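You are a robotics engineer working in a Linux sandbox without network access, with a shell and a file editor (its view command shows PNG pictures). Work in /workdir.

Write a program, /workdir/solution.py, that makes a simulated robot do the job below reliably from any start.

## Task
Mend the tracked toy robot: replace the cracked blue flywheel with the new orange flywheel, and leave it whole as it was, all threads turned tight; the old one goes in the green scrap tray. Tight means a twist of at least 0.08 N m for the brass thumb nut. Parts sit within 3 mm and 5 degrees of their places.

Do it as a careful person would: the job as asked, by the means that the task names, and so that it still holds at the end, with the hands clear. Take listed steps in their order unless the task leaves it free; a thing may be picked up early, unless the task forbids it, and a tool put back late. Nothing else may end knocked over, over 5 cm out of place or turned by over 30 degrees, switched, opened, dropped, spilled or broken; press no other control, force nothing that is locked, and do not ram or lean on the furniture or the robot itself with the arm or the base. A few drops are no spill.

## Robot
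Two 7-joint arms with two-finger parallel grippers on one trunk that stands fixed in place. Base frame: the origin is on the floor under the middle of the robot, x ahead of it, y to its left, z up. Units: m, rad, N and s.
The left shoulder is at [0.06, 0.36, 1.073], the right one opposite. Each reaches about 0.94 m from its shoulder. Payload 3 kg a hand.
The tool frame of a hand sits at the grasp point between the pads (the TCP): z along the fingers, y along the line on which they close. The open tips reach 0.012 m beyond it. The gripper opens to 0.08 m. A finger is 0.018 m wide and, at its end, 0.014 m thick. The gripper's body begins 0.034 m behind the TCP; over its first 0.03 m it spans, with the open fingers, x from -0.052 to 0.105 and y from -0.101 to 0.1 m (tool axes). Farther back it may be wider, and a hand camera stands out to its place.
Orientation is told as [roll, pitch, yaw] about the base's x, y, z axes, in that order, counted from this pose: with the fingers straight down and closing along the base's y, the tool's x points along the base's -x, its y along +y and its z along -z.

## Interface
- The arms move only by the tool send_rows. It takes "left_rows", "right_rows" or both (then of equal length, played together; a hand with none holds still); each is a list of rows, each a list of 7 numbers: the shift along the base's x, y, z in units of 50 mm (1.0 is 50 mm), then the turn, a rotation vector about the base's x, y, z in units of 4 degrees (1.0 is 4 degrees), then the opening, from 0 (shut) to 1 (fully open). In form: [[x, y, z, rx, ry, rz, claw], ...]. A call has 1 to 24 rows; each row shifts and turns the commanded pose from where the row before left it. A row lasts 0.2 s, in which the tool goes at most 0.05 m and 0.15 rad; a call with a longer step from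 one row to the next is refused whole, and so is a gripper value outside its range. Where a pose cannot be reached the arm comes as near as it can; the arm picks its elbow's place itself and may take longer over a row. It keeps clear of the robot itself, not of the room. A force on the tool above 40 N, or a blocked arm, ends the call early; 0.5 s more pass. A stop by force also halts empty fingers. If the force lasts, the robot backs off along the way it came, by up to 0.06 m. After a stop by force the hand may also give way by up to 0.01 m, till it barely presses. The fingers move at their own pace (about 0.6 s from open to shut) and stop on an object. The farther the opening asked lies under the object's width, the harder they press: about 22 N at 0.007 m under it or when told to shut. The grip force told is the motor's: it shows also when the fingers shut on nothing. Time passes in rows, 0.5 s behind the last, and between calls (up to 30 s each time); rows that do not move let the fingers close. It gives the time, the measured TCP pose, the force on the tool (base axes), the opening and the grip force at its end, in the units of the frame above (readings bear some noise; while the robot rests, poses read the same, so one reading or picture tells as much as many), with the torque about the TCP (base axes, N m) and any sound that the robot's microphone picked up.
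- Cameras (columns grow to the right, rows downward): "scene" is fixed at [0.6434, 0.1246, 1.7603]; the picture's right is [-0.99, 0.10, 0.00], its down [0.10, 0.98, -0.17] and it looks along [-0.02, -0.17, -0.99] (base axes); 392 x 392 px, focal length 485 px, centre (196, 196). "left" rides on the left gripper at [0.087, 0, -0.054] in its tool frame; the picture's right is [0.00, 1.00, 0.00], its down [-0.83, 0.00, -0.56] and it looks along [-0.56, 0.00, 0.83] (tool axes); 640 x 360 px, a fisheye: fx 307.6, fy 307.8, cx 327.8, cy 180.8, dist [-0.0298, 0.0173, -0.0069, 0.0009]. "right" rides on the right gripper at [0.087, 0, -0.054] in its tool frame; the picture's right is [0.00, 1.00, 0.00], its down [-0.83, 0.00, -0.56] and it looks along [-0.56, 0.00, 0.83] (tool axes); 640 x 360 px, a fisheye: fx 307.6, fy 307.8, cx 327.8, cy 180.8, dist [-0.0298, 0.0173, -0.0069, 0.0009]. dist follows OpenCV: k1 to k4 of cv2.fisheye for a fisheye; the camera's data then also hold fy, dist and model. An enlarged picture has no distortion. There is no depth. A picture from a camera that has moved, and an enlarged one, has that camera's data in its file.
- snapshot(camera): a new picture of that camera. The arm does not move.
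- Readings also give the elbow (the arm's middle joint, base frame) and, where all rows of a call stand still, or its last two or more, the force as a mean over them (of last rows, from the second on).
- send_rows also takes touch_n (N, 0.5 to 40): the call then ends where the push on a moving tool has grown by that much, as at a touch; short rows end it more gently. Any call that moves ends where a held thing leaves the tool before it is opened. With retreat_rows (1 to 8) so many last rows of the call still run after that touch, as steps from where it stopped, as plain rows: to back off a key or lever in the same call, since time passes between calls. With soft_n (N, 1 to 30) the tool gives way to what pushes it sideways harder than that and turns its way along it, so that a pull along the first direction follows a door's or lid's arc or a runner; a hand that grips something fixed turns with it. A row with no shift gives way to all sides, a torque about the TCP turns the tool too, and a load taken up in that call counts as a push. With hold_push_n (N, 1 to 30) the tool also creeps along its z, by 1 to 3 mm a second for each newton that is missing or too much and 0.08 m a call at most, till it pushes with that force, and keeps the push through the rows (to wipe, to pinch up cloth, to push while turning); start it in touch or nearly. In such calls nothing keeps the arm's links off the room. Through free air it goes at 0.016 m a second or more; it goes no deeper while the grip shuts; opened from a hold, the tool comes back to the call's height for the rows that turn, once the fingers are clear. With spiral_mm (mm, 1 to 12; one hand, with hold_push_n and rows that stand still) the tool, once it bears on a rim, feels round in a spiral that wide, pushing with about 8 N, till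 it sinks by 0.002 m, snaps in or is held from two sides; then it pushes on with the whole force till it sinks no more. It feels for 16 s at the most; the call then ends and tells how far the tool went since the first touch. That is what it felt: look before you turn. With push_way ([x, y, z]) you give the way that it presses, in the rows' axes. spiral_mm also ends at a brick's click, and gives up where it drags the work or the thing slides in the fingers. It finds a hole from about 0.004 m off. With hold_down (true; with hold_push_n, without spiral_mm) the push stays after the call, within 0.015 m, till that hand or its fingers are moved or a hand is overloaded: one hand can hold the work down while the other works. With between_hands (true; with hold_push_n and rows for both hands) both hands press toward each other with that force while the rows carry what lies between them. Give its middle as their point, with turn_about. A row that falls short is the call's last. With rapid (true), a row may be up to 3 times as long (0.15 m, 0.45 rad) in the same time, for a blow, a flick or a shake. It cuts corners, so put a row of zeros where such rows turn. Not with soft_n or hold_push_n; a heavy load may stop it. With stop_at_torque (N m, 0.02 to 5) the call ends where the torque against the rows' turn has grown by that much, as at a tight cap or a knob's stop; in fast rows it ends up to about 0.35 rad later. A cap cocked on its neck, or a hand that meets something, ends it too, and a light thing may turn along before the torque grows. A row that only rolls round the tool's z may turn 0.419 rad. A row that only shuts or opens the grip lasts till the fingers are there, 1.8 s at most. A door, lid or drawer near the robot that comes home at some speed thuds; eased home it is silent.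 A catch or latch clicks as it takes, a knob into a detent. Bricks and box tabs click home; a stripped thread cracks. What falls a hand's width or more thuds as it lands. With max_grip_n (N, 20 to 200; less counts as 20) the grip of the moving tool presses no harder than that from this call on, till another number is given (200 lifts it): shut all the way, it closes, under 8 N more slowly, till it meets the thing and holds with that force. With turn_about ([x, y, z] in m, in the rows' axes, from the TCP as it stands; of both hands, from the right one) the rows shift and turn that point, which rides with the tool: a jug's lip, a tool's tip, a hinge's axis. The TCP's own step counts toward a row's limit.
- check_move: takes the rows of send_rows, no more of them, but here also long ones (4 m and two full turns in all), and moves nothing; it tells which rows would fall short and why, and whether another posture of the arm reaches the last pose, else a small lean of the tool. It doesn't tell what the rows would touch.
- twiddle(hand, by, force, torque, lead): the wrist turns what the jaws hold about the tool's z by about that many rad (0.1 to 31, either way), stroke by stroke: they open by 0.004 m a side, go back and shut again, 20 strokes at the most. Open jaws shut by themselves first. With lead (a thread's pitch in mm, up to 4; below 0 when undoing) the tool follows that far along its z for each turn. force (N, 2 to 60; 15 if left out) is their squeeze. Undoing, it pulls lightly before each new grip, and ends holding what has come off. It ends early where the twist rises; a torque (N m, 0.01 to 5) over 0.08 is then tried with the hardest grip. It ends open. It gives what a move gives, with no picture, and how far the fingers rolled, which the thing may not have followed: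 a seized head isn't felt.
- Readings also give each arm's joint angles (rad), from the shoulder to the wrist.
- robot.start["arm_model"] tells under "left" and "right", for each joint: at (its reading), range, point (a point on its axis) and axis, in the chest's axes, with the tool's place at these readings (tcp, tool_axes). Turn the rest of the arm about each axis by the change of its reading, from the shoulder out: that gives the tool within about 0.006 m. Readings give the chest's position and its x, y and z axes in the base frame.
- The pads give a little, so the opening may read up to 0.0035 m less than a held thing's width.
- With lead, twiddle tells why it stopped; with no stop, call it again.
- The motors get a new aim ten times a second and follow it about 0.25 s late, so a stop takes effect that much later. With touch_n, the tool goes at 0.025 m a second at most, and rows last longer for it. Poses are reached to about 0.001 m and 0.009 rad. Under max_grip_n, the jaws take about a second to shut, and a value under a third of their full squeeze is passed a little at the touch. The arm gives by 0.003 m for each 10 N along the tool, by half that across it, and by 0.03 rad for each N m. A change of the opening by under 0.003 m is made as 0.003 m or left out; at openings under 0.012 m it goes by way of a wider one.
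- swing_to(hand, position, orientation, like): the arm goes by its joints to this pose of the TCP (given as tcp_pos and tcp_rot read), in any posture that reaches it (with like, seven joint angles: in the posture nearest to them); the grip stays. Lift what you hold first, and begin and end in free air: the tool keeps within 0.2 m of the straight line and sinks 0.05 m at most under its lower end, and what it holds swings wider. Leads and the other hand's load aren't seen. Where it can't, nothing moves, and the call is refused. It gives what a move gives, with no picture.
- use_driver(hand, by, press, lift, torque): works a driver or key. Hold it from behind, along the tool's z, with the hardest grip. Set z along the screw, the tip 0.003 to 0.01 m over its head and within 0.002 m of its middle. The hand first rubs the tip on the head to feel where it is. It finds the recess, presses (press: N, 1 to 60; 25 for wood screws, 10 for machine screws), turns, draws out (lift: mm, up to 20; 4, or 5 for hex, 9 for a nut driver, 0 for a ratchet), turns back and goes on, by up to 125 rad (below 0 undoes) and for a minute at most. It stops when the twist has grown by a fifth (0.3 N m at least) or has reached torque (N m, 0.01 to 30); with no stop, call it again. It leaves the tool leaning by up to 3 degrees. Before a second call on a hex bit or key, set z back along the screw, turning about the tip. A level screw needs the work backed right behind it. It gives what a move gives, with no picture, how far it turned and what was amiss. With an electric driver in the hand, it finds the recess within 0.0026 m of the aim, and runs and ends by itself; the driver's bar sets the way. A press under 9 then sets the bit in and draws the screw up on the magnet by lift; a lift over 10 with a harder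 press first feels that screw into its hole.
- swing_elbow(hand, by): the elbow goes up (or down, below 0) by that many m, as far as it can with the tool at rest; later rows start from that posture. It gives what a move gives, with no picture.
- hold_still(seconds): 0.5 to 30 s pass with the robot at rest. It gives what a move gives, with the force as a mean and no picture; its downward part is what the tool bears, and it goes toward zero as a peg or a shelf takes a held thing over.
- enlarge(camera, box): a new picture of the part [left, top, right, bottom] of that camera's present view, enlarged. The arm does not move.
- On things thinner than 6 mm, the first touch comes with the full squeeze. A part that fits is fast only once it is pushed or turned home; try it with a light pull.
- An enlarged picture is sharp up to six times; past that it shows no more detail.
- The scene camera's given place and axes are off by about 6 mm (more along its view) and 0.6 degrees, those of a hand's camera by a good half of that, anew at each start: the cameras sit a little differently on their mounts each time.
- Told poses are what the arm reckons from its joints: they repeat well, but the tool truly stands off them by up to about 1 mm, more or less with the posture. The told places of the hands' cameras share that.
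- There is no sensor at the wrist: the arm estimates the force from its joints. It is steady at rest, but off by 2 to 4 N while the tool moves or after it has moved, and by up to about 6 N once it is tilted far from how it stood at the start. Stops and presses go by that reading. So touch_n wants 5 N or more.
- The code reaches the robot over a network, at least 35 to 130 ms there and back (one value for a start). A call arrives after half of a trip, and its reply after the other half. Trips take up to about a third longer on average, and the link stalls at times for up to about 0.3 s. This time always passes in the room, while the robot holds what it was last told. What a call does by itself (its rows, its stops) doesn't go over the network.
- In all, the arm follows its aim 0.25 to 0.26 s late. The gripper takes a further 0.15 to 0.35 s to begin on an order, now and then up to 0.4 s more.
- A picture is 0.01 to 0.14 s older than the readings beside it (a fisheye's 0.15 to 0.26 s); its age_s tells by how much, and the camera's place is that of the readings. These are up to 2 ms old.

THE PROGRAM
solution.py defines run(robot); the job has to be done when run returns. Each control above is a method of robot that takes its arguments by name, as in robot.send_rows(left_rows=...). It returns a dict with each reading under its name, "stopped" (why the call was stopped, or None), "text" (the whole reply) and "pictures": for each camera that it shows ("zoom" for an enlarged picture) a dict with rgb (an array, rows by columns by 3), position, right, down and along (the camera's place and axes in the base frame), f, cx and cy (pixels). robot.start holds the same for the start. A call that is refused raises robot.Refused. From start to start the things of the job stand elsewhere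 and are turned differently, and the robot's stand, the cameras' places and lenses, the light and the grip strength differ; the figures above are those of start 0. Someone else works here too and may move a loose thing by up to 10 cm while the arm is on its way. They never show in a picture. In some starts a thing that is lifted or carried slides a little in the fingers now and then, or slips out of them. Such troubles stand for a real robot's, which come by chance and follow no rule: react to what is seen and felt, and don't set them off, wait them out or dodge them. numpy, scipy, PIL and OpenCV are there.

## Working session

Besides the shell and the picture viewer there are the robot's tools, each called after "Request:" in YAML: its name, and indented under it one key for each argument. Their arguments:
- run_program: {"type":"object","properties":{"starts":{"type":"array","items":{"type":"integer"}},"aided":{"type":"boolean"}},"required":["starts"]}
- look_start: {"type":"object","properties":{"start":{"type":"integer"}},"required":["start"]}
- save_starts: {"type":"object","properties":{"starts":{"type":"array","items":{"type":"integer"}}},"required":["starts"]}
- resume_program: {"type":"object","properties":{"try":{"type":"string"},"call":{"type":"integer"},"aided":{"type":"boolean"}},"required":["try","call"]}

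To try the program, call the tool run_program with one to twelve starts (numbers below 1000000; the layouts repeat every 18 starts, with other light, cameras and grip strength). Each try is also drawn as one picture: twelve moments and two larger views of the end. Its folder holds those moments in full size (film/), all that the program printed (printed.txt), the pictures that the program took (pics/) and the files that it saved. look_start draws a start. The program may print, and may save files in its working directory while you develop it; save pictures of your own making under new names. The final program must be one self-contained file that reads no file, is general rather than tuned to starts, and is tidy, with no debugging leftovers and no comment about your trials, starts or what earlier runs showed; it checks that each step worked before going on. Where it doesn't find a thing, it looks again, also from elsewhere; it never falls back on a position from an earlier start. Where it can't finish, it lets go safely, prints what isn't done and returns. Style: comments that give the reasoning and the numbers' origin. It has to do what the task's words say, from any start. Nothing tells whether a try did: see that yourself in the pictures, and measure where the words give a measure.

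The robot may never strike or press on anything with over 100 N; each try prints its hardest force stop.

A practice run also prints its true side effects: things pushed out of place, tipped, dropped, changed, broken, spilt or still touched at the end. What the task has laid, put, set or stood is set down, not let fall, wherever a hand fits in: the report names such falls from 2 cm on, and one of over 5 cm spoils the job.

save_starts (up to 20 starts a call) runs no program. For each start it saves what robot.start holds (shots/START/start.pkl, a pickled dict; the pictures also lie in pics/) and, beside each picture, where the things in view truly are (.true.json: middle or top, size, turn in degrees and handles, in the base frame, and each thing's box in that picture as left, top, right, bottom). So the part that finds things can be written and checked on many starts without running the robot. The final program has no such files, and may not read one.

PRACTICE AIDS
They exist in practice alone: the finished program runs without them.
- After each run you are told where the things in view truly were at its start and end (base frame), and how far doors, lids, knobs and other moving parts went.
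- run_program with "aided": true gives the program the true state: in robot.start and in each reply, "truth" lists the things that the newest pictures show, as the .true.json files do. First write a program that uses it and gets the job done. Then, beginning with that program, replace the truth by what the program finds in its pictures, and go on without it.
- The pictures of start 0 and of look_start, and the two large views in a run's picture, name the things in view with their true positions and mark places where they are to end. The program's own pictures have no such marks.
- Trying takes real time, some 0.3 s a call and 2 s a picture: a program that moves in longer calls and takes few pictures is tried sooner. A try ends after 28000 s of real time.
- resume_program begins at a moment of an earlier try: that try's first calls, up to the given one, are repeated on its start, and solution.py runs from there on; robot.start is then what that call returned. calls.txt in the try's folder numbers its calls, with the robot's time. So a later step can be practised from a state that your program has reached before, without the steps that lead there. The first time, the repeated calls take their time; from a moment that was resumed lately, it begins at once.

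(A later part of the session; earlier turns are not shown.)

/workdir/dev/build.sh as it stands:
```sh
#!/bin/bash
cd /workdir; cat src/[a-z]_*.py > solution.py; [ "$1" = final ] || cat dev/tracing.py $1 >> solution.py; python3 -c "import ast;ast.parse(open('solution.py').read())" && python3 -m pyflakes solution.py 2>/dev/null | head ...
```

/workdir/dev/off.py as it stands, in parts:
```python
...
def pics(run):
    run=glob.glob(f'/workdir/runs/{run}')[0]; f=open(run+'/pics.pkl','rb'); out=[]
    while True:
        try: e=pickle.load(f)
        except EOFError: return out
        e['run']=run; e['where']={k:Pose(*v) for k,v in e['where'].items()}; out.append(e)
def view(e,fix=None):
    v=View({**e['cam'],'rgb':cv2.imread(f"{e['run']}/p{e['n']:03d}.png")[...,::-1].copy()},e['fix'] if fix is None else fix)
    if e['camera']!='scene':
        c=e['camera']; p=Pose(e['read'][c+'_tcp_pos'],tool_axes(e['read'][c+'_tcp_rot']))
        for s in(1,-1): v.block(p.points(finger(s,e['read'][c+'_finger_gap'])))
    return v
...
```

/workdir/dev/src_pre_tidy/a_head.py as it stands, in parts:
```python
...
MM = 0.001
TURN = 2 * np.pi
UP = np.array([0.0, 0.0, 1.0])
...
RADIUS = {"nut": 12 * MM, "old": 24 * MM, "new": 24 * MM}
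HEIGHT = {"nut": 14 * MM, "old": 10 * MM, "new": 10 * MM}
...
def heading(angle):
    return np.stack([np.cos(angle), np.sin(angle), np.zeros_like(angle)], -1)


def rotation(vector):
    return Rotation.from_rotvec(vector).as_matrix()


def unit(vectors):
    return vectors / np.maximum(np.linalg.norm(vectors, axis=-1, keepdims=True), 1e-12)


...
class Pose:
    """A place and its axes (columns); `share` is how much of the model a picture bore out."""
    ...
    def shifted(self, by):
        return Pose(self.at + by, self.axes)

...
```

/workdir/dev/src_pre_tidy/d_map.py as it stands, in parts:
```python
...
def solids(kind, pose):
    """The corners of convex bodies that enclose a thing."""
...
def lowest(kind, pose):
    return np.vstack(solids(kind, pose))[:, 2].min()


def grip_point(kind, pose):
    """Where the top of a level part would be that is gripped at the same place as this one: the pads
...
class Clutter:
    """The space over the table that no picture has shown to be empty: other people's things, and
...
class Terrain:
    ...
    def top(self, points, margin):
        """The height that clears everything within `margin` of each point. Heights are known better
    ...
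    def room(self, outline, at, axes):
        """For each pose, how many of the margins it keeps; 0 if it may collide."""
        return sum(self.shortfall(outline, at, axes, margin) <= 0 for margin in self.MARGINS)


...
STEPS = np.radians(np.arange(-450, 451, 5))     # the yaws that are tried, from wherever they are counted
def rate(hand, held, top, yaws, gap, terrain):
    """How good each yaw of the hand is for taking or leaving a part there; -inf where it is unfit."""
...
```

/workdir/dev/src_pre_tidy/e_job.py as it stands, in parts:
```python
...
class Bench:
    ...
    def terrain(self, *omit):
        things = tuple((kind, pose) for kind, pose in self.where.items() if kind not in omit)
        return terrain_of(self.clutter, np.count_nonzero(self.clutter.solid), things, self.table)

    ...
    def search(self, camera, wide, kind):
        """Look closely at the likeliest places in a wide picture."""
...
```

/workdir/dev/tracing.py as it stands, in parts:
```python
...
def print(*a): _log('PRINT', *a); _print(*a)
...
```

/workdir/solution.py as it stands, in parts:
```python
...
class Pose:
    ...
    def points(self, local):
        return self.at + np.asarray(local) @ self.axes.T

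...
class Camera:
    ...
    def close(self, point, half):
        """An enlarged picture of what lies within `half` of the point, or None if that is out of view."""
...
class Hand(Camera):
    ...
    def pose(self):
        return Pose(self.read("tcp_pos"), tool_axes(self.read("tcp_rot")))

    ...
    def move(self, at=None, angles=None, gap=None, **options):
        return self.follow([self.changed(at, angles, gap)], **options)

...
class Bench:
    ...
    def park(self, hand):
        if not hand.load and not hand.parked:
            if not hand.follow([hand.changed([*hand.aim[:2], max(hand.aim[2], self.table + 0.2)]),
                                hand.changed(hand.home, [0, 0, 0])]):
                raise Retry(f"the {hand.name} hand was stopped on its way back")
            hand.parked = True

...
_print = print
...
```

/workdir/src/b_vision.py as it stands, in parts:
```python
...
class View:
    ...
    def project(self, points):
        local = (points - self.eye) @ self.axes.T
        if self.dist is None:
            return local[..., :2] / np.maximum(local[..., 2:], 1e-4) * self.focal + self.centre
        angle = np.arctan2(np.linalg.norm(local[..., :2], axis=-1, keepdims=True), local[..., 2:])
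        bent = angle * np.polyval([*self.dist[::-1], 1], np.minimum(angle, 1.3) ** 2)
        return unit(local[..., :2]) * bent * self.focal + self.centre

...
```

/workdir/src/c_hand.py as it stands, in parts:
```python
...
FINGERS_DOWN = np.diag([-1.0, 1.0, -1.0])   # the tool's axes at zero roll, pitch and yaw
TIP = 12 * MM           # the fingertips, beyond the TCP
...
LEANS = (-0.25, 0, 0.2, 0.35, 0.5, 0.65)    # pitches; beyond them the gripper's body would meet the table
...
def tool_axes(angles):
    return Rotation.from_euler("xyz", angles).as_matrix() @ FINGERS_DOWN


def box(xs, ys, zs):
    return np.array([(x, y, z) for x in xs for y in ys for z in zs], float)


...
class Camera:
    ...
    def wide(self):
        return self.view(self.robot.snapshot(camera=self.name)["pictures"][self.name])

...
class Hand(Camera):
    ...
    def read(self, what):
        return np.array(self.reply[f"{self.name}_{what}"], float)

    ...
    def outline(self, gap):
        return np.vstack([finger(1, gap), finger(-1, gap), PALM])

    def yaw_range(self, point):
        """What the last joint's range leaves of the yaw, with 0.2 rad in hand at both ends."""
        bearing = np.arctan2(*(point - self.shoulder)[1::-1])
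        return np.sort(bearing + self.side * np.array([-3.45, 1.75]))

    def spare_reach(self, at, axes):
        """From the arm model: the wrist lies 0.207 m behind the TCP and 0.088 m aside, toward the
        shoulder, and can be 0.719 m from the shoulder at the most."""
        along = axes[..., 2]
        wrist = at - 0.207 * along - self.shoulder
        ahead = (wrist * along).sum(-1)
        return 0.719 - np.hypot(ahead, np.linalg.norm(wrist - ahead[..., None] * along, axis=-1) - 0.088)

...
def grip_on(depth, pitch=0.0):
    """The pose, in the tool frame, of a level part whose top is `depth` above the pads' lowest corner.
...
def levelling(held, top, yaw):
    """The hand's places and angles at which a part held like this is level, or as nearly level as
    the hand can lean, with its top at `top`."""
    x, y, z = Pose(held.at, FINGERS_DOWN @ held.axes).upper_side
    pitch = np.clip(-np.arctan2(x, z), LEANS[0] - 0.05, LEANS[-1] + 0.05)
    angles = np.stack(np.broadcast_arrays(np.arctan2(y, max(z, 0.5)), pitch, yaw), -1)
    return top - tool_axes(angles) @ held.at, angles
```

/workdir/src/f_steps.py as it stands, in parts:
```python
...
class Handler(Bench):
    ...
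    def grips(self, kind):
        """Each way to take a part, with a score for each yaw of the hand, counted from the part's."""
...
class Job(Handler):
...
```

```bash
cd /workdir/runs/043_start187; grep -n "STATE\|PRINT" trace.txt | cut -c1-150; n=$(grep -n "PRINT" trace.txt | head -1 | cut -d: -f1); sed -n "$((n-14)),$((n+75))p" trace.txt | cut -c1-210
```

```text
41:  63.6 STATE 37
93: 254.3 STATE 154
111: 278.8 STATE 171
130: 307.5 STATE 195
141: 321.7 PRINT Trying to put the nut back on: the left hand was stopped on its way.
169: 330.6 STATE 215
194: 391.4 PRINT Trying to lay the thumb nut level again: there is no way to take the thumb nut where it lies.
219: 397.9 STATE 254
227: 427.2 PRINT Trying to lay the thumb nut level again: there is no way to take the thumb nut where it lies.
252: 434.1 STATE 274
260: 464.4 PRINT Trying to lay the thumb nut level again: there is no way to take the thumb nut where it lies.
285: 471.4 STATE 294
293: 501.7 PRINT Trying to lay the thumb nut level again: there is no way to take the thumb nut where it lies.
318: 509.1 STATE 314
326: 541.0 PRINT Trying to lay the thumb nut level again: there is no way to take the thumb nut where it lies.
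351: 547.5 STATE 334
359: 578.5 PRINT Trying to lay the thumb nut level again: there is no way to take the thumb nut where it lies.
384: 585.3 STATE 354
392: 615.6 PRINT Trying to lay the thumb nut level again: there is no way to take the thumb nut where it lies.
417: 622.5 STATE 374
425: 652.7 PRINT Trying to lay the thumb nut level again: there is no way to take the thumb nut where it lies.
427: 660.0 PRINT Could not find the things again. Not done: the nut tightened on it, the finished toy checked.
 304.6   lower_onto left [0.7554, 0.0162, 0.857] -> True
 304.6   release left
 307.5   fit pic51 wheel <[0.7552, 0.0158, 0.8568] yaw 56.5 tilt 0.1 s 0.90> off [-0.2, 0.1, -0.4]
 307.5 STATE 195
 307.5 mount nut
 307.5   take nut [Place([0.755, 0.016, 0.871])]
 307.5     choose_grip nut [Place([0.755, 0.016, 0.871])] -> Grip(left lean 0.00 yaw -0.57 w 0.024)
 307.5     close_on nut Grip(left lean 0.00 yaw -0.57 w 0.024)
 311.1       fit pic52 nut <[0.6794, 0.0875, 0.8151] yaw -2.4 tilt 0.1 s 0.92> off [-0.1, 0.0, -0.1]
 314.8       fit pic53 nut <[0.6792, 0.0879, 0.8148] yaw -2.4 tilt 0.1 s 0.92> off [-0.2, 0.4, -0.4]
 317.6     fit pic54 nut <[0.679, 0.0876, 0.8227] yaw -2.7 tilt 0.8 s 0.94> off [-0.3, -0.5, 0.0]
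 317.6     -> left
 317.6   choose_place left [Place([0.755, 0.016, 0.871])] -> [Place([0.755, 0.016, 0.871]) -0.4784]
 321.7   STOP left stopped in row 16 (left hand): the held thing left the tool; the commanded  goal [ 0.7559  0.0162  0.9043  0.0133 -0.0016 -0.4784  0.    ] at [0.7569 0.0165 0.9037] F [-2.3 -0.1 -0.6] gap 0.0
 321.7 PRINT Trying to put the nut back on: the left hand was stopped on its way.
 321.7 back_off
 321.7   release left
 324.4 find_all
 330.6   find toy pic55
 330.6     fit_flat pic56 toy <[0.7554, 0.0163, 0.868] yaw -124.4 tilt 0.0 s 0.93> off [0.2, -0.1, 0.0]
 330.6     -> <[0.7554, 0.0163, 0.868] yaw -124.4 tilt 0.0 s 0.93>
 330.6   find tray pic55
 330.6     fit_flat pic tray <[0.6909, -0.1302, 0.8015] yaw 3.0 tilt 0.0 s 0.55> off [-2.9, 0.6, 0.0]
 330.6     -> <[0.6909, -0.1302, 0.8015] yaw 3.0 tilt 0.0 s 0.55>
 330.6   find nut pic55
 330.6     fit pic58 nut <[0.7495, 0.0197, 0.9008] yaw 1.9 tilt 0.9 s 0.14> off [-6.7, 3.0, -2.6]
 330.6     TUMBLED pic58 nut <[0.7534, 0.0217, 0.8875] yaw -110.8 tilt 161.3 s 0.00> 0.8s
 330.6     fit pic59 nut <[0.8063, -0.0124, 0.837] yaw 6.2 tilt 1.6 s 0.28> off [0.8, 2.6, 1.0]
 330.6           fit pic59 nut <[0.8096, -0.0205, 0.8131] yaw -0.1 tilt 140.8 s 0.32> off [-0.1, -0.1, 1.2]
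 330.6           fit pic59 nut <[0.8098, -0.0151, 0.8185] yaw -0.3 tilt 39.9 s 0.85> off [0.2, 0.1, -0.8]
 330.6           fit pic59 nut <[0.8109, -0.0158, 0.8134] yaw -79.1 tilt 150.2 s 0.41> off [-0.1, 0.2, 1.5]
 330.6           fit pic59 nut <[0.8088, -0.0205, 0.8163] yaw -11.4 tilt 33.4 s 0.45> off [0.4, -0.8, -3.2]
 330.6           fit pic59 nut <[0.8078, -0.018, 0.8123] yaw 116.1 tilt 161.5 s 0.33> off [-0.2, -0.4, 0.3]
 330.6     TUMBLED pic59 nut <[0.8096, -0.015, 0.819] yaw -0.3 tilt 40.0 s 0.87> 1.1s
 330.6     -> <[0.8096, -0.015, 0.819] yaw -0.3 tilt 40.0 s 0.87>
 330.6   find old pic55
 330.6     fit pic60 wheel <[0.6916, -0.1313, 0.8144] yaw 76.2 tilt 0.7 s 0.91> off [-0.0, -0.3, -1.3]
 330.6     -> <[0.6916, -0.1313, 0.8144] yaw 76.2 tilt 0.7 s 0.91>
 330.6   find new pic55
 330.6     fit pic61 wheel <[0.755, 0.0165, 0.8567] yaw 55.2 tilt 0.2 s 0.89> off [-0.2, 0.7, -0.1]
 330.6     -> <[0.755, 0.0165, 0.8567] yaw 55.2 tilt 0.2 s 0.89>
 330.6   -> pic55
 330.6 STATE 215
 330.6 set_aside nut
 330.6   take nut [Place([0.634, -0.002, 0.815]) Place([0.634, 0.013, 0.815]) Place([0.634, -0.017, 0.815])]
 330.6     look_closely nut
 340.3       fit pic62 nut <[0.8103, -0.0147, 0.8157] yaw -0.1 tilt 39.6 s 0.88> off [-0.0, 0.6, -0.1]
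 340.3     choose_grip nut [Place([0.634, -0.002, 0.815]) Place([0.634, 0.013, 0.815]) Place([0.634, -0.017, 0.815])] -> None
 340.3   extend_map right nut
 340.3     calibrate right nut
 350.1       fit pic64 wheel <[0.6878, -0.1295, 0.8134] yaw 76.8 tilt 0.3 s 0.86> off [-3.7, 1.5, -2.0]
 350.1       camera [ 0. -0. -0.] [-0.01 -0.06 -0.04] [ 0.6876 -0.1299  0.8134] misfit 0.3 None
 354.3       fit pic66 wheel <[0.6918, -0.1327, 0.8136] yaw 75.7 tilt 0.1 s 0.89> off [4.2, -2.8, 0.2]
 354.3       camera [2.4 1.3 0.9] [-0.03 -0.01 -0.07] [ 0.691  -0.1294  0.8136] misfit 0.3 None
 358.3       fit pic68 wheel <[0.6914, -0.129, 0.8138] yaw 76.6 tilt 0.2 s 0.90> off [0.4, 0.4, 0.2]
 358.3       camera [2.7 1.4 0.9] [-0.03 -0.03 -0.09] [ 0.6911 -0.1292  0.8136] misfit 0.3 None
 362.3       fit pic70 wheel <[0.6912, -0.1292, 0.8136] yaw 76.6 tilt 0.0 s 0.87> off [0.1, 0.0, -0.0]
 362.3       camera [2.7 1.3 0.9] [-0.04 -0.03 -0.09] [ 0.6911 -0.1292  0.8137] misfit 0.3 None
 365.2       fit pic71 wheel <[0.6909, -0.1295, 0.8129] yaw 76.8 tilt 0.1 s 0.90> off [-0.2, -0.4, -0.8]
 365.2       camera [2.7 1.1 0.8] [-0.07 -0.04 -0.12] [ 0.691  -0.1293  0.8133] misfit 0.5 None
 369.1       fit pic72 wheel <[0.6909, -0.1293, 0.8133] yaw 77.0 tilt 0.0 s 0.91> off [-0.2, 0.0, 0.0]
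 369.1       camera [2.6 1.1 0.8] [-0.06 -0.02 -0.11] [ 0.691  -0.1293  0.8133] misfit 0.5 None
 373.0       fit pic73 wheel <[0.6913, -0.1292, 0.8132] yaw 75.8 tilt 0.1 s 0.87> off [0.3, 0.1, -0.1]
 373.0       camera [2.6 1.1 0.8] [-0.05 -0.03 -0.12] [ 0.6911 -0.1293  0.8132] misfit 0.5 None
 376.9       fit pic74 wheel <[0.6911, -0.1292, 0.8132] yaw 76.9 tilt 0.2 s 0.92> off [0.0, 0.0, -0.1]
 376.9       camera [2.7 1.1 0.7] [-0.06 -0.05 -0.16] [ 0.6911 -0.1293  0.8133] misfit 0.7 None
 391.4   draw_clear right nut
 391.4 PRINT Trying to lay the thumb nut level again: there is no way to take the thumb nut where it lies.
 391.4 back_off
 391.4 find_all
 397.9   find toy pic79
 397.9     fit_flat pic80 toy <[0.7554, 0.0163, 0.868] yaw -124.4 tilt 0.0 s 0.93> off [-0.0, -0.0, 0.0]
 397.9     -> <[0.7554, 0.0163, 0.868] yaw -124.4 tilt 0.0 s 0.93>
 397.9   find tray pic79
 397.9     fit_flat pic tray <[0.6894, -0.1314, 0.8015] yaw 3.0 tilt 0.0 s 0.55> off [-1.5, -1.2, 0.0]
 397.9     -> <[0.6894, -0.1314, 0.8015] yaw 3.0 tilt 0.0 s 0.55>
 397.9   find nut pic79
 397.9     fit pic82 nut <[0.8098, -0.0151, 0.8184] yaw -0.3 tilt 39.8 s 0.85> off [-0.5, -0.4, 2.5]
 397.9           fit pic82 nut <[0.8095, -0.0195, 0.8096] yaw 1.7 tilt 146.5 s 0.31> off [-0.7, 1.2, -0.0]
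 397.9           fit pic82 nut <[0.8098, -0.0151, 0.8184] yaw -0.3 tilt 39.9 s 0.85> off [-0.4, 0.3, 1.4]
 397.9           fit pic82 nut <[0.8087, -0.0205, 0.8156] yaw -11.1 tilt 34.3 s 0.43> off [0.1, -0.5, -1.7]
 397.9           fit pic82 nut <[0.8116, -0.0163, 0.8097] yaw -78.3 tilt 149.4 s 0.41> off [-0.2, 0.1, 0.4]
 397.9           fit pic82 nut <[0.8132, -0.0201, 0.8083] yaw 92.5 tilt 136.4 s 0.35> off [0.2, -0.6, -1.5]
 397.9     TUMBLED pic82 nut <[0.8098, -0.0151, 0.8184] yaw -0.3 tilt 39.9 s 0.85> 1.1s
 397.9     -> <[0.8098, -0.0151, 0.8184] yaw -0.3 tilt 39.8 s 0.85>
 397.9   find old pic79
 397.9     fit pic83 wheel <[0.6916, -0.1312, 0.8144] yaw 76.2 tilt 0.6 s 0.95> off [0.5, -2.0, 1.1]
 397.9     -> <[0.6916, -0.1312, 0.8144] yaw 76.2 tilt 0.6 s 0.95>
 397.9   find new pic79
 397.9     fit pic84 wheel <[0.7551, 0.0165, 0.8566] yaw 55.2 tilt 0.3 s 0.84> off [0.1, -0.0, -0.4]
```

View /workdir/runs/043_start187/film.png

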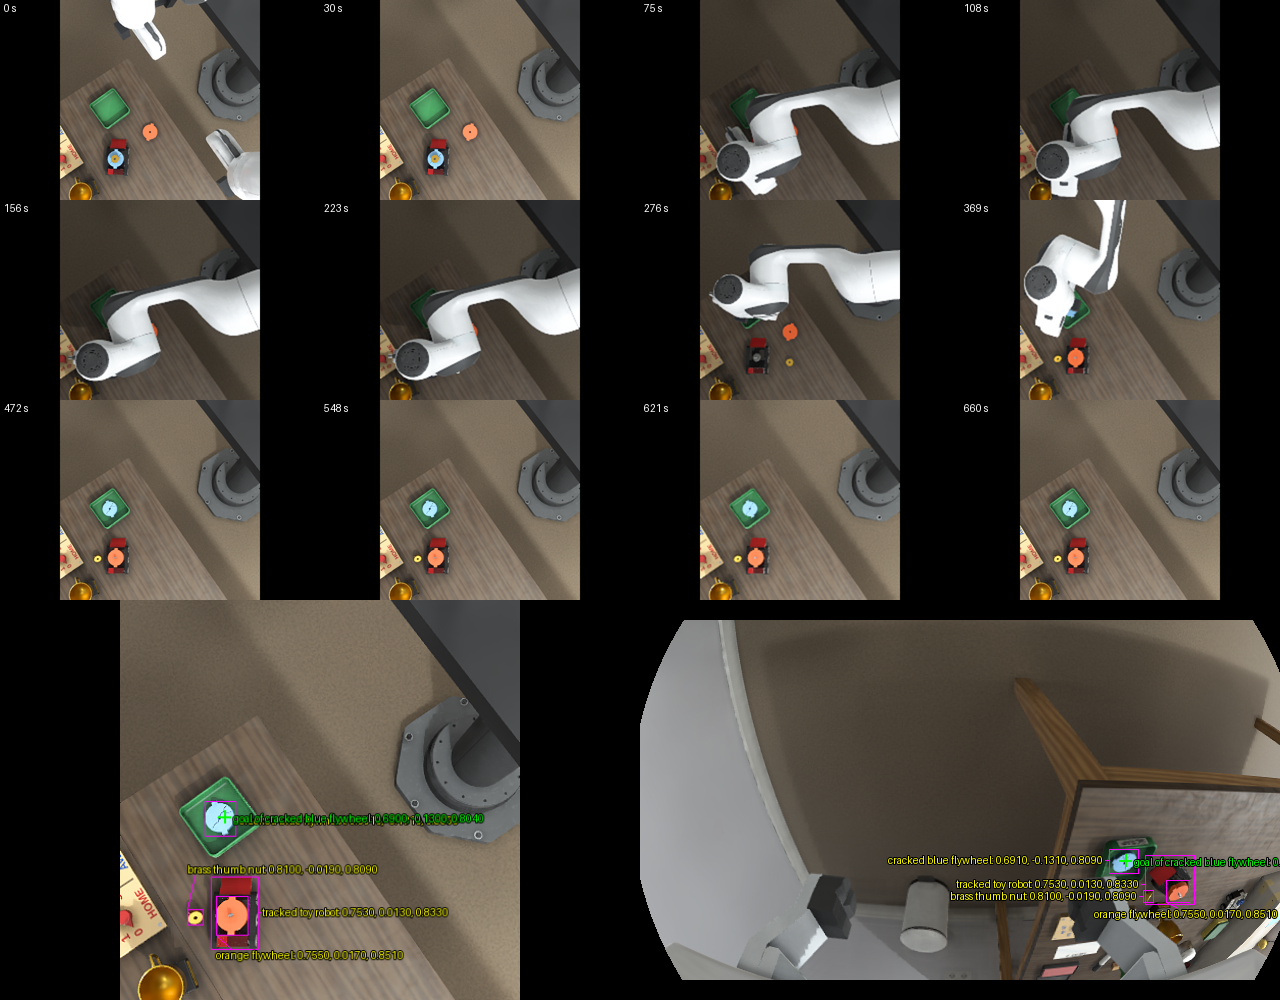

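```bash
cd /workdir; cat dev/off.py; sed -n 219,228p runs/043_start187/trace.txt | cut -c1-200; cat dev/xbase2.py dev/xbase3.py
```

```text
import sys,pickle,glob,time
exec(''.join(open(f).read() for f in sorted(glob.glob('/workdir/src/[a-z]_*.py'))))
np.set_printoptions(precision=3,suppress=True,linewidth=200)
def pics(run):
    run=glob.glob(f'/workdir/runs/{run}')[0]; f=open(run+'/pics.pkl','rb'); out=[]
    while True:
        try: e=pickle.load(f)
        except EOFError: return out
        e['run']=run; e['where']={k:Pose(*v) for k,v in e['where'].items()}; out.append(e)
def view(e,fix=None):
    v=View({**e['cam'],'rgb':cv2.imread(f"{e['run']}/p{e['n']:03d}.png")[...,::-1].copy()},e['fix'] if fix is None else fix)
    if e['camera']!='scene':
        c=e['camera']; p=Pose(e['read'][c+'_tcp_pos'],tool_axes(e['read'][c+'_tcp_rot']))
        for s in(1,-1): v.block(p.points(finger(s,e['read'][c+'_finger_gap'])))
    return v
def mapimg(t): return cv2.applyColorMap((np.sqrt(t/0.2)*255).clip(0,255).astype(np.uint8),cv2.COLORMAP_TURBO)[::-1]
 397.9 STATE 254
 397.9 set_aside nut
 397.9   take nut [Place([0.634, -0.002, 0.815]) Place([0.634, 0.013, 0.815]) Place([0.634, -0.017, 0.815])]
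 397.9     look_closely nut
 407.2       fit pic85 nut <[0.8101, -0.0132, 0.8147] yaw -0.5 tilt 39.5 s 0.92> off [-0.1, 2.2, -1.1]
 407.2     choose_grip nut [Place([0.634, -0.002, 0.815]) Place([0.634, 0.013, 0.815]) Place([0.634, -0.017, 0.815])] -> None
 407.2   extend_map right nut
 427.2   draw_clear right nut
 427.2 PRINT Trying to lay the thumb nut level again: there is no way to take the thumb nut where it lies.
 427.2 back_off
def _truth(j, kind):
    name = {'nut': 'brass thumb nut', 'new': 'orange flywheel', 'old': 'cracked blue flywheel'}[kind]
    t = [t for t in j.robot.snapshot(camera='scene').get('truth', []) if t['name'] == name and 'centre' in t]
    return t and (t[0]['centre'], t[0]['tilt'])
def _until(j, done, most=8):
    for _ in range(most):
        if not j.unsure and done(): return True
        name, step = ('again', j.look_again) if j.unsure else j.next_step()
        try: j.unsure = False; step()
        except (Retry, j.robot.Refused) as r:
            print(f'Trying to {name}: {r}.'); j.unsure = isinstance(r, Lost); j.back_off()
def _report(j, kind, label):
    w = j.where[kind]; _print(label, kind, 'truth', _truth(j, kind), 'seen', np.round(w.points(-HEIGHT[kind] / 2 * UP), 3), round(np.degrees(w.tilt)), flush=True)
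def _tr(j, kind):
    t = _truth(j, kind)
    return t and (np.round(j.where['toy'].relative(Pose(t[0])).at / MM).tolist(), t[1])
def _dropat(j, kind, off, ref='toy', height=None):
    spots = j.spots(kind); h = j.take(kind, spots)
    top = j.where[ref].points(np.array([*off, 0]) * MM)
    top[2] = j.table + STUD_TIP + HEIGHT[kind] + 8 * MM if height is None else j.table + height * MM
    p, a = levelling(h.held, top, h.aim[5])
    j.travel(h, p, a, or_higher=True); h.move(gap=h.width + 0.012); j.back_off()
    _print(f'DROP {kind} {off} {height} true', _tr(j, kind), end=' ', flush=True); _log('DROP', off)
    _until(j, lambda: True, 3)
    w = j.where[kind]; _print('seen', np.round(j.where['toy'].relative(Pose(w.points(-HEIGHT[kind] / 2 * UP))).at / MM).tolist(), round(np.degrees(w.tilt)), flush=True); _dump(j)
def _level(j, kind):
    done = lambda: kind in j.where and j.on_table(kind) and not j.where[kind].tumbled
    for _ in range(8):
        if not j.unsure and done(): break
        try:
            again, j.unsure = j.unsure, False
            j.look_again() if again else j.remove_nut() if kind == 'nut' and j.on_stud('nut') else j.set_aside(kind)
        except (Retry, j.robot.Refused) as r:
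            print(f'   - {r}.'); j.unsure = isinstance(r, Lost); j.back_off()
    _print('   ok' if done() else '   FAILED', _tr(j, kind), flush=True); _dump(j)
    return done()
```

View /workdir/runs/043_start187/map.png

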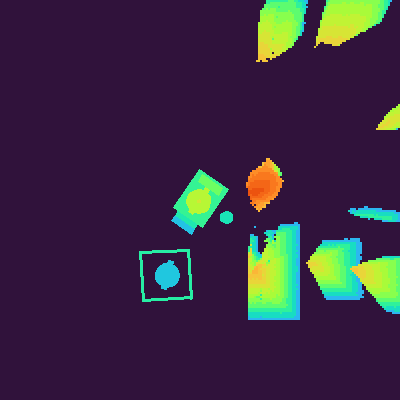

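```bash
cd /workdir; cat > dev/ld.py <<'E'
exec(open('/workdir/dev/off.py').read())
import gzip
def load(path):
    d, cams, w, where, cl = pickle.load(gzip.open(path)); j = Job.__new__(Job); j.missed = []; j.__dict__.update(d); j.robot = None; objs = []
    for cls, c in zip((Camera, Hand, Hand), cams):
        o = cls.__new__(cls); o.__dict__.update({k: (Pose(*v[:2]) if isinstance(v, tuple) and v[-1] == 'P' else v) for k, v in c.items()}); o.robot = None; objs.append(o)
    j.scene, j.hands = objs[0], objs[1:]; j.worker = j.hands[w]; j.where = {k: Pose(*v) for k, v in where.items()}; j.clutter = Clutter.__new__(Clutter); j.clutter.__dict__.update(cl); return j
E
cat > dev/t20.py <<'E'
exec(open('/workdir/dev/ld.py').read())
j=load('runs/043_start187/state294.pkl')
part=j.where['nut']; print(part.at,part.axes[:,2], np.degrees(np.arctan2(part.axes[1,2],part.axes[0,2])))
yaws=np.radians(np.arange(-270,270,10)); closing=abs(heading(yaws+TURN/4)@part.axes)
print('yaw  ',' '.join(f'{np.degrees(y)/10:3.0f}' for y in yaws))
print('cl   ',' '.join(f'{c*100:3.0f}' for c in closing[:,2]))
t=j.terrain('nut')
for h in j.hands:
  lo,hi=h.yaw_range(part.at)
  for p in LEANS:
    held=grip_on(11.5*MM,p); at,ang=levelling(held,grip_point('nut',part),yaws); ax=tool_axes(ang)
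    sp=np.minimum(h.spare_reach(at,ax),h.spare_reach(at+.06*UP,ax)); room=t.room(h.outline(.038),at,ax)
    print(h.name[0],f'{p:3.1f}',' '.join('  .' if not lo<y<hi else '  r' if s<.004 else f'{r:3d}' for y,s,r in zip(yaws,sp,room)))
E
python3 dev/t20.py
```

```text
[ 0.81  -0.015  0.816] [0.    0.64  0.768] 89.95634745341243
yaw   -27 -26 -25 -24 -23 -22 -21 -20 -19 -18 -17 -16 -15 -14 -13 -12 -11 -10  -9  -8  -7  -6  -5  -4  -3  -2  -1   0   1   2   3   4   5   6   7   8   9  10  11  12  13  14  15  16  17  18  19  20  21  22  23  24  25  26
cl      0  11  22  32  41  49  55  60  63  64  63  60  55  49  41  32  22  11   0  11  22  32  41  49  55  60  63  64  63  60  55  49  41  32  22  11   0  11  22  32  41  49  55  60  63  64  63  60  55  49  41  32  22  11
l -0.2   .   .   .   .   .   r   r   r   r   r   r   r   r   r   r   r   r   r   r   r   r   0   0   0   0   0   0   0   r   r   r   r   r   r   r   .   .   .   .   .   .   .   .   .   .   .   .   .   .   .   .   .   .   .
l 0.0   .   .   .   .   .   r   r   r   r   r   r   r   r   r   r   r   r   r   r   r   r   r   r   r   r   r   r   r   r   r   r   r   r   r   r   .   .   .   .   .   .   .   .   .   .   .   .   .   .   .   .   .   .   .
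l 0.2   .   .   .   .   .   r   r   r   r   r   r   r   r   r   r   r   r   r   r   r   r   r   r   r   r   r   r   r   r   r   r   r   r   r   r   .   .   .   .   .   .   .   .   .   .   .   .   .   .   .   .   .   .   .
l 0.3   .   .   .   .   .   0   0   0   0   0   0   0   r   r   r   r   r   r   r   r   r   r   r   r   r   r   r   r   r   r   r   r   r   r   r   .   .   .   .   .   .   .   .   .   .   .   .   .   .   .   .   .   .   .
l 0.5   .   .   .   .   .   0   0   0   0   0   0   0   0   r   r   r   r   r   r   r   r   r   r   r   r   r   r   r   r   r   r   r   r   r   r   .   .   .   .   .   .   .   .   .   .   .   .   .   .   .   .   .   .   .
l 0.7   .   .   .   .   .   0   0   0   0   0   0   0   0   r   r   r   r   r   r   r   r   r   r   r   r   r   r   r   r   r   r   r   r   r   r   .   .   .   .   .   .   .   .   .   .   .   .   .   .   .   .   .   .   .
r -0.2   .   .   .   .   .   .   .   .   .   .   .   .   .   .   .   .   .   .   .   .   r   r   r   r   0   0   0   0   0   0   0   0   0   0   0   0   r   r   r   r   r   r   r   r   r   r   r   r   r   r   .   .   .   .
r 0.0   .   .   .   .   .   .   .   .   .   .   .   .   .   .   .   .   .   .   .   .   r   r   r   r   r   r   r   r   r   r   r   r   r   r   r   r   r   r   r   r   r   r   r   r   r   r   r   r   r   r   .   .   .   .
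r 0.2   .   .   .   .   .   .   .   .   .   .   .   .   .   .   .   .   .   .   .   .   r   r   r   r   r   r   r   r   r   r   r   r   r   r   r   r   r   r   r   r   r   r   r   0   0   0   0   0   0   0   .   .   .   .
r 0.3   .   .   .   .   .   .   .   .   .   .   .   .   .   .   .   .   .   .   .   .   r   r   r   r   r   r   r   r   r   r   r   r   r   r   r   r   r   r   r   r   r   0   0   0   0   0   0   0   0   0   .   .   .   .
r 0.5   .   .   .   .   .   .   .   .   .   .   .   .   .   .   .   .   .   .   .   .   r   r   r   r   r   r   r   r   r   r   r   r   r   r   r   r   r   r   r   r   r   0   0   0   0   0   0   0   0   0   .   .   .   .
r 0.7   .   .   .   .   .   .   .   .   .   .   .   .   .   .   .   .   .   .   .   .   r   r   r   r   r   r   r   r   r   r   r   r   r   r   r   r   r   r   r   r   r   0   0   0   0   0   0   0   0   0   .   .   .   .
```

```bash
cd /workdir; cp solution.py dev/solution_043.py; cat > dev/x.py <<'E'
def _run(robot):
    j = Job(robot); L, R = j.hands
    j.park(R)
    at = np.array([0.55, 0.08, 1.25]); out = []
    L.move(at, [0, 0, 0], gap=0.038)
    for k, ang in enumerate(([-TURN/4, 0, 0], [-TURN/4, TURN/4 - 0.01, 0], [-TURN/4, -TURN/4 + 0.01, 0])):
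        ok = L.move(at, ang); L.move()
        v = j.scene.close(L.pose.points([0.02, 0, -0.08]), 0.15)
        out.append((v.n, L.pose.at, L.pose.axes)); _print(k, ok, L.pose.at, L.read('tcp_rot'))
    _pickle.dump(out, open('poses.pkl', 'wb'))
E
dev/build.sh dev/x.py
```

```text
2005 solution.py
```

Request:
run_program:
  starts: [187]
  aided: true

```text
start 187: the program ran to its end; ended at 18 s after 11 calls; force stops 0; side effects: none; picture: runs/044_start187/film.png
truly, at the start (base frame, m): tracked toy robot middle [0.755, 0.016, 0.833], turned -126.0 degrees; orange flywheel middle [0.624, 0.008, 0.805], turned -139.0 degrees; brass thumb nut middle [0.757, 0.02, 0.863], turned -126.0 degrees; cracked blue flywheel middle [0.757, 0.02, 0.851], turned -126.0 degrees; green scrap tray top [0.69, -0.13, 0.804], turned -87.0 degrees; green scrap tray middle [0.69, -0.13, 0.813], turned -87.0 degrees
truly, at the end (base frame, m): tracked toy robot middle [0.755, 0.016, 0.833], turned -126.0 degrees; orange flywheel middle [0.624, 0.008, 0.805], turned -139.0 degrees; brass thumb nut middle [0.757, 0.02, 0.863], turned -126.0 degrees; cracked blue flywheel middle [0.757, 0.02, 0.851], turned -126.0 degrees; green scrap tray top [0.69, -0.13, 0.804], turned -87.0 degrees
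0 True [0.5495 0.0799 1.2503] [-1.569 -0.002  0.002]
1 True [0.5499 0.0804 1.2503] [-1.145  1.56   0.426]
2 True [0.55   0.0803 1.2503] [-1.29  -1.56  -0.279]
```

```bash
cd /workdir; cat > dev/t21.py <<'E'
exec(open('/workdir/dev/off.py').read())
P={e['n']:e for e in pics('044_start187')}
ims=[]
for k,(n,at,ax) in enumerate(pickle.load(open('runs/044_start187/poses.pkl','rb'))):
    v=view(P[n]); p=Pose(at,ax); a=0 if k==0 else 1
    u=np.arange(-130,130,0.4); z=np.arange(-150,30,0.4)
    g=np.zeros((len(z),len(u),3)); g[...,a]=u; g[...,2]=z[:,None]
    px=v.project(p.points(g*MM)).astype(np.float32); im=cv2.remap(v.rgb,px[...,0],px[...,1],cv2.INTER_CUBIC)[...,::-1].copy()
    for x in range(-120,121,20): cv2.line(im,(int((x+130)/.4),0),(int((x+130)/.4),999),(0,200,0) if x else (0,0,255),1); cv2.putText(im,str(x),(int((x+130)/.4),440),0,.4,(0,255,255))
    for x in (12,0,-34,-64,-100): cv2.line(im,(0,int((x+150)/.4)),(999,int((x+150)/.4)),(0,200,0),1); cv2.putText(im,str(x),(0,int((x+150)/.4)),0,.4,(0,255,255))
    ims.append(im); print((v.eye-at)@ax)
cv2.imwrite('dev/hand_shape.png',np.hstack(ims))
E
python3 dev/t21.py
```

```text
[-0.093 -0.468 -0.003]
[ 0.468 -0.096 -0.004]
[-0.47   0.087 -0.003]
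```

View /workdir/dev/hand_shape.png

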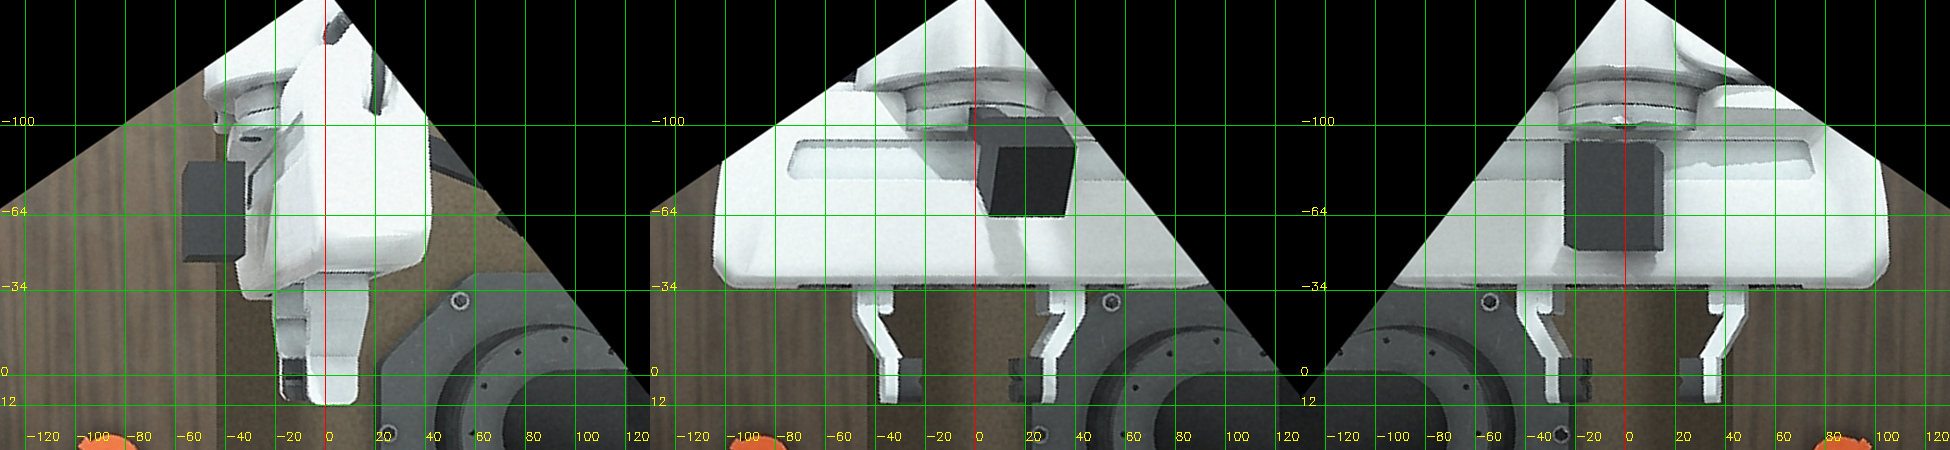

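```bash
cd /workdir; cat > dev/x.py <<'E'
def _run(robot):
    j = Job(robot); L, R = j.hands
    j.park(R); v = j.scene.wide(); out = []
    at = v.eye + 0.66 * v.axes[2]; _print(v.eye, v.axes[2], at)
    L.move(at, [0, 0, 0], gap=0.038)
    for k in range(3):
        z = unit(np.array([0.3, -1, 0]) - v.axes[2] * (v.axes[2] @ [0.3, -1, 0]))
        y = v.axes[2]; A = np.array([np.cross(y, z), y, z]).T @ rotation([0, 0, (0, 1.5, -1.5)[k]])
        ang = Rotation.from_matrix(A @ FINGERS_DOWN).as_euler('xyz')
        ok = L.move(at - A @ [0, 0, -0.045], ang); L.move()
        w = j.scene.close(L.pose.points([0.02, 0, -0.08]), 0.17)
        out.append((w.n, L.pose.at, L.pose.axes)); _print(k, ok, L.pose.at, L.read('tcp_rot'))
    _pickle.dump(out, open('poses.pkl', 'wb'))
E
dev/build.sh dev/x.py
```

```text
2008 solution.py
```

Request:
run_program:
  starts: [187]
  aided: true

```text
start 187: the program ran to its end; ended at 33 s after 14 calls; force stops 0; side effects: none; picture: runs/045_start187/film.png
truly, at the start (base frame, m): tracked toy robot middle [0.755, 0.016, 0.833], turned -126.0 degrees; orange flywheel middle [0.624, 0.008, 0.805], turned -139.0 degrees; brass thumb nut middle [0.757, 0.02, 0.863], turned -126.0 degrees; cracked blue flywheel middle [0.757, 0.02, 0.851], turned -126.0 degrees; green scrap tray top [0.69, -0.13, 0.804], turned -87.0 degrees; green scrap tray middle [0.69, -0.13, 0.813], turned -87.0 degrees
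truly, at the end (base frame, m): tracked toy robot middle [0.755, 0.016, 0.833], turned -126.0 degrees; orange flywheel middle [0.624, 0.008, 0.805], turned -139.0 degrees; brass thumb nut middle [0.757, 0.02, 0.863], turned -126.0 degrees; cracked blue flywheel middle [0.757, 0.02, 0.851], turned -126.0 degrees; green scrap tray top [0.69, -0.13, 0.804], turned -87.0 degrees; green scrap tray middle [0.69, -0.13, 0.813], turned -87.0 degrees; trophy cup middle [0.885, 0.05, 0.853], turned -100.0 degrees; red score dial middle [0.903, -0.077, 0.817], turned to 0.0 degrees (shut 0.0, open 200.0); blue score dial middle [0.903, -0.169, 0.817], turned to 0.0 degrees (shut 0.0, open 200.0)
truly, parts that move: red score dial turns from 0 (shut) to 200 (open) degrees: 0 at the start, 0 to 0 on the way, 0 at the end; blue score dial turns from 0 (shut) to 200 (open) degrees: 0 at the start, 0 to 0 on the way, 0 at the end
[0.6415 0.0822 1.7189] [-0.107  -0.1563 -0.9819] [ 0.5709 -0.021   1.0708]
0 True [ 0.5851 -0.0634  1.0758] [-1.686  0.148  0.295]
1 True [ 0.5852 -0.0638  1.0758] [-2.068 -1.316  0.798]
2 True [ 0.5853 -0.0635  1.074 ] [ 2.611  1.41  -1.801]
```

```bash
cd /workdir; sed -i 's/044_/045_/g' dev/t21.py; python3 dev/t21.py
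```

```text
[-0.    -0.66  -0.047]
[-0.659 -0.05  -0.043]
[ 0.661 -0.044 -0.032]
```

View /workdir/dev/hand_shape.png

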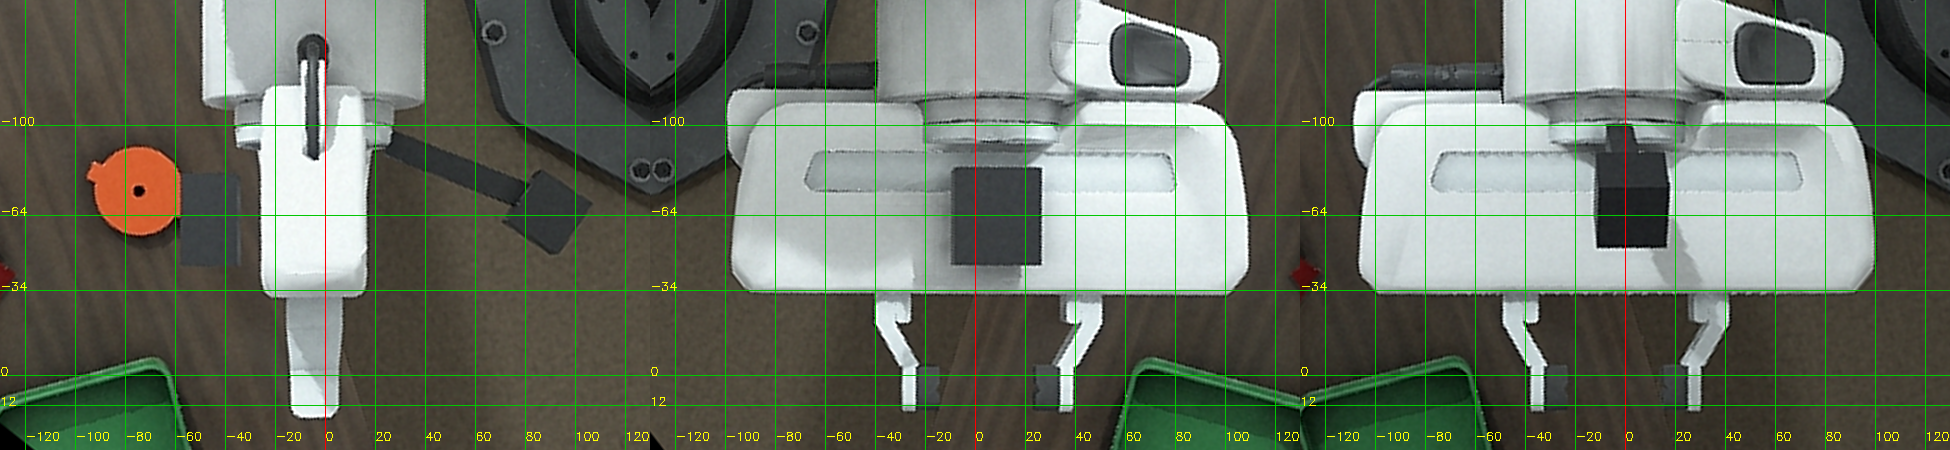

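```bash
cd /workdir; nproc; cat > dev/mc.py <<'E'
exec(open('/workdir/dev/ld.py').read())
import re,os
from multiprocessing import Pool
def states(what='mount nut'):
    out={}
    for r in sorted(glob.glob('/workdir/runs/0*_start*')):
        if int(r.split('/')[-1][:3]) not in (29,34,36,43) or not os.path.exists(r+'/trace.txt'): continue
        m=re.search(r'STATE (\d+)\n\s*\S+ '+what,open(r+'/trace.txt').read())
        if m: out[int(r.split('start')[1])%18]=f'{r}/state{m.group(1)}.pkl'
    return out
def samples(j,kind,n,seed):
    g=np.random.default_rng(seed); t=j.terrain(kind); out=[]
    while len(out)<n:
        at=j.where['toy'].at+g.uniform(.04,.11)*heading(g.uniform(0,TURN))
        tilt=g.choice([0,.7,np.pi,np.pi/2],p=[.1,.55,.25,.1]) if kind=='nut' else 0
        ax=rotation(tilt*heading(g.uniform(0,TURN)))@rotation(g.uniform(0,TURN)*UP); p=Pose(at+HEIGHT[kind]/2*ax[:,2],ax); p=p.shifted((j.table-lowest(kind,p))*UP)
        if t.top(at,RADIUS[kind]-2*MM)<=j.table+MM: out.append(p)
    return out
def face(xs,ys,z): return box(np.linspace(*xs,int((xs[1]-xs[0])/10)+2),np.linspace(*ys,int((ys[1]-ys[0])/10)+2),[z])*MM
NEW=np.vstack([face((-19,19),(-101,101),-34),face((-52,-30),(-17,17),-45),face((90,105),(-14,14),-50),face((30,80),(-14,14),-60),face((-32,32),(-50,50),-80)])
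E
cat > dev/t22.py <<'E'
exec(open('/workdir/dev/mc.py').read())
OLD=PALM; L0=LEANS
def one(a):
    global PALM,LEANS
    k,path=a; j=load(path); res=[]
    for h in j.hands: h.calibrated=True
    for p in samples(j,'nut',40,k):
        j.where['nut']=p; r=[]
        for PALM,LEANS in ((OLD,L0),(NEW,L0),(NEW,(-.45,-.3,-.15,0,.2,.35,.5,.65,.8))): r.append(any(j.grips('nut')))
        res.append(r)
    return k,j.where['toy'].at[:2],np.mean(res,0)
R=Pool(os.cpu_count()).map(one,sorted(states().items()))
for r in R: print(*r)
print(np.mean([r[2] for r in R],0))
E
time python3 dev/t22.py
```

```text
2
0 [ 0.821 -0.132] [0.325 0.375 0.425]
1 [0.613 0.021] [0.625 0.65  0.675]
2 [0.541 0.094] [0.825 0.825 0.825]
3 [ 0.718 -0.02 ] [0.6 0.6 0.6]
4 [0.72  0.021] [0.475 0.65  0.65 ]
5 [0.648 0.039] [0.675 0.7   0.7  ]
6 [0.598 0.144] [0.7   0.775 0.8  ]
7 [0.755 0.016] [0.375 0.4   0.45 ]
8 [0.704 0.051] [0.725 0.775 0.775]
9 [0.741 0.111] [0.625 0.625 0.675]
10 [ 0.709 -0.031] [0.5   0.625 0.65 ]
11 [0.604 0.091] [0.8 0.8 0.8]
12 [ 0.683 -0.009] [0.65 0.7  0.7 ]
13 [ 0.656 -0.03 ] [0.65 0.7  0.7 ]
14 [0.755 0.058] [0.475 0.55  0.575]
15 [0.744 0.026] [0.65  0.7   0.725]
16 [0.557 0.074] [0.575 0.625 0.625]
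17 [0.723 0.017] [0.675 0.75  0.775]
[0.607 0.657 0.674]
real	0m14.714s
user	0m28.751s
sys	0m0.116s
```

```bash
cd /workdir; cat > dev/t23.py <<'E'
exec(open('/workdir/dev/mc.py').read())
PALM=NEW; LE=(-.45,-.3,-.15,0,.2,.35,.5,.65,.8)
def feas(j,p,t,rolls,extra,lim=2,top=False):
    yaws=STEPS; closing=abs(heading(yaws+TURN/4)@p.axes)[:,2]
    for h,pitch,roll in product(j.hands,LE,rolls):
        held=grip_on(0 if top else 11.5*MM-(12*MM+extra/2+14*MM)*abs(np.sin(roll)),pitch)
        if roll:
            R=rotation([roll,0,0]); tip=np.array([0,0,TIP]); held=Pose(tip+R@(held.at-tip),R@held.axes)
        pt=grip_point('nut',p)
        if top: pt=np.array([*pt[:2],np.vstack(solids('nut',p))[:,2].max()])
        s=rate(h,held,pt,yaws,0 if top else 24*MM+extra,t)
        if (s[closing<lim]>-np.inf).any(): return True
    return False
LEANS=LE
def one(a):
    k,path=a; j=load(path); res=[]
    for p in samples(j,'nut',40,k):
        j.where['nut']=p; t=j.terrain('nut'); t2=j.terrain('nut','toy','new')
        res.append([feas(j,p,t,[0],14*MM,.2),feas(j,p,t,[0],14*MM,.35),feas(j,p,t,[0],14*MM),feas(j,p,t,[0],8*MM),feas(j,p,t,[0,.12,-.12],8*MM),feas(j,p,t,[0],0,top=True),feas(j,p,t2,[0],8*MM,.2),feas(j,p,t2,[0],8*MM)])
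    return k,j.where['toy'].at[:2],np.mean(res,0)
R=Pool(os.cpu_count()).map(one,sorted(states().items()))
print('square .35 any any8 roll top notoy_sq notoy_any')
for r in R: print(*r)
print(np.mean([r[2] for r in R],0))
E
time python3 dev/t23.py
```

```text
square .35 any any8 roll top notoy_sq notoy_any
0 [ 0.821 -0.132] [0.4   0.425 0.55  0.575 0.65  0.7   0.825 0.85 ]
1 [0.613 0.021] [0.675 0.8   0.925 0.925 0.925 1.    0.95  1.   ]
2 [0.541 0.094] [0.85  0.9   1.    0.975 1.    1.    1.    1.   ]
3 [ 0.718 -0.02 ] [0.6   0.625 0.725 0.75  0.775 0.85  0.775 0.875]
4 [0.72  0.021] [0.625 0.7   1.    1.    1.    1.    0.95  1.   ]
5 [0.648 0.039] [0.725 0.8   0.975 0.975 0.975 1.    0.975 1.   ]
6 [0.598 0.144] [0.75  0.85  0.975 0.95  0.95  0.95  0.975 1.   ]
7 [0.755 0.016] [0.45  0.45  0.475 0.475 0.575 0.75  0.775 0.8  ]
8 [0.704 0.051] [0.775 0.85  0.95  0.95  0.95  1.    0.975 1.   ]
9 [0.741 0.111] [0.65  0.75  0.85  0.85  0.9   0.95  0.95  0.975]
10 [ 0.709 -0.031] [0.65  0.7   0.925 0.925 0.925 0.95  0.975 1.   ]
11 [0.604 0.091] [0.8   0.825 0.925 0.9   0.9   1.    1.    1.   ]
12 [ 0.683 -0.009] [0.725 0.775 0.925 0.9   0.95  1.    0.875 0.975]
13 [ 0.656 -0.03 ] [0.725 0.75  0.95  0.925 0.95  0.975 1.    1.   ]
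14 [0.755 0.058] [0.575 0.575 0.825 0.8   0.9   0.925 0.875 0.975]
15 [0.744 0.026] [0.75 0.8  0.95 0.95 0.95 1.   0.95 1.  ]
16 [0.557 0.074] [0.625 0.75  0.9   0.9   0.925 0.975 1.    1.   ]
17 [0.723 0.017] [0.775 0.9   0.975 0.975 1.    1.    1.    1.   ]
[0.674 0.735 0.878 0.872 0.9   0.946 0.935 0.969]
real	0m22.958s
user	0m44.727s
sys	0m0.092s
```

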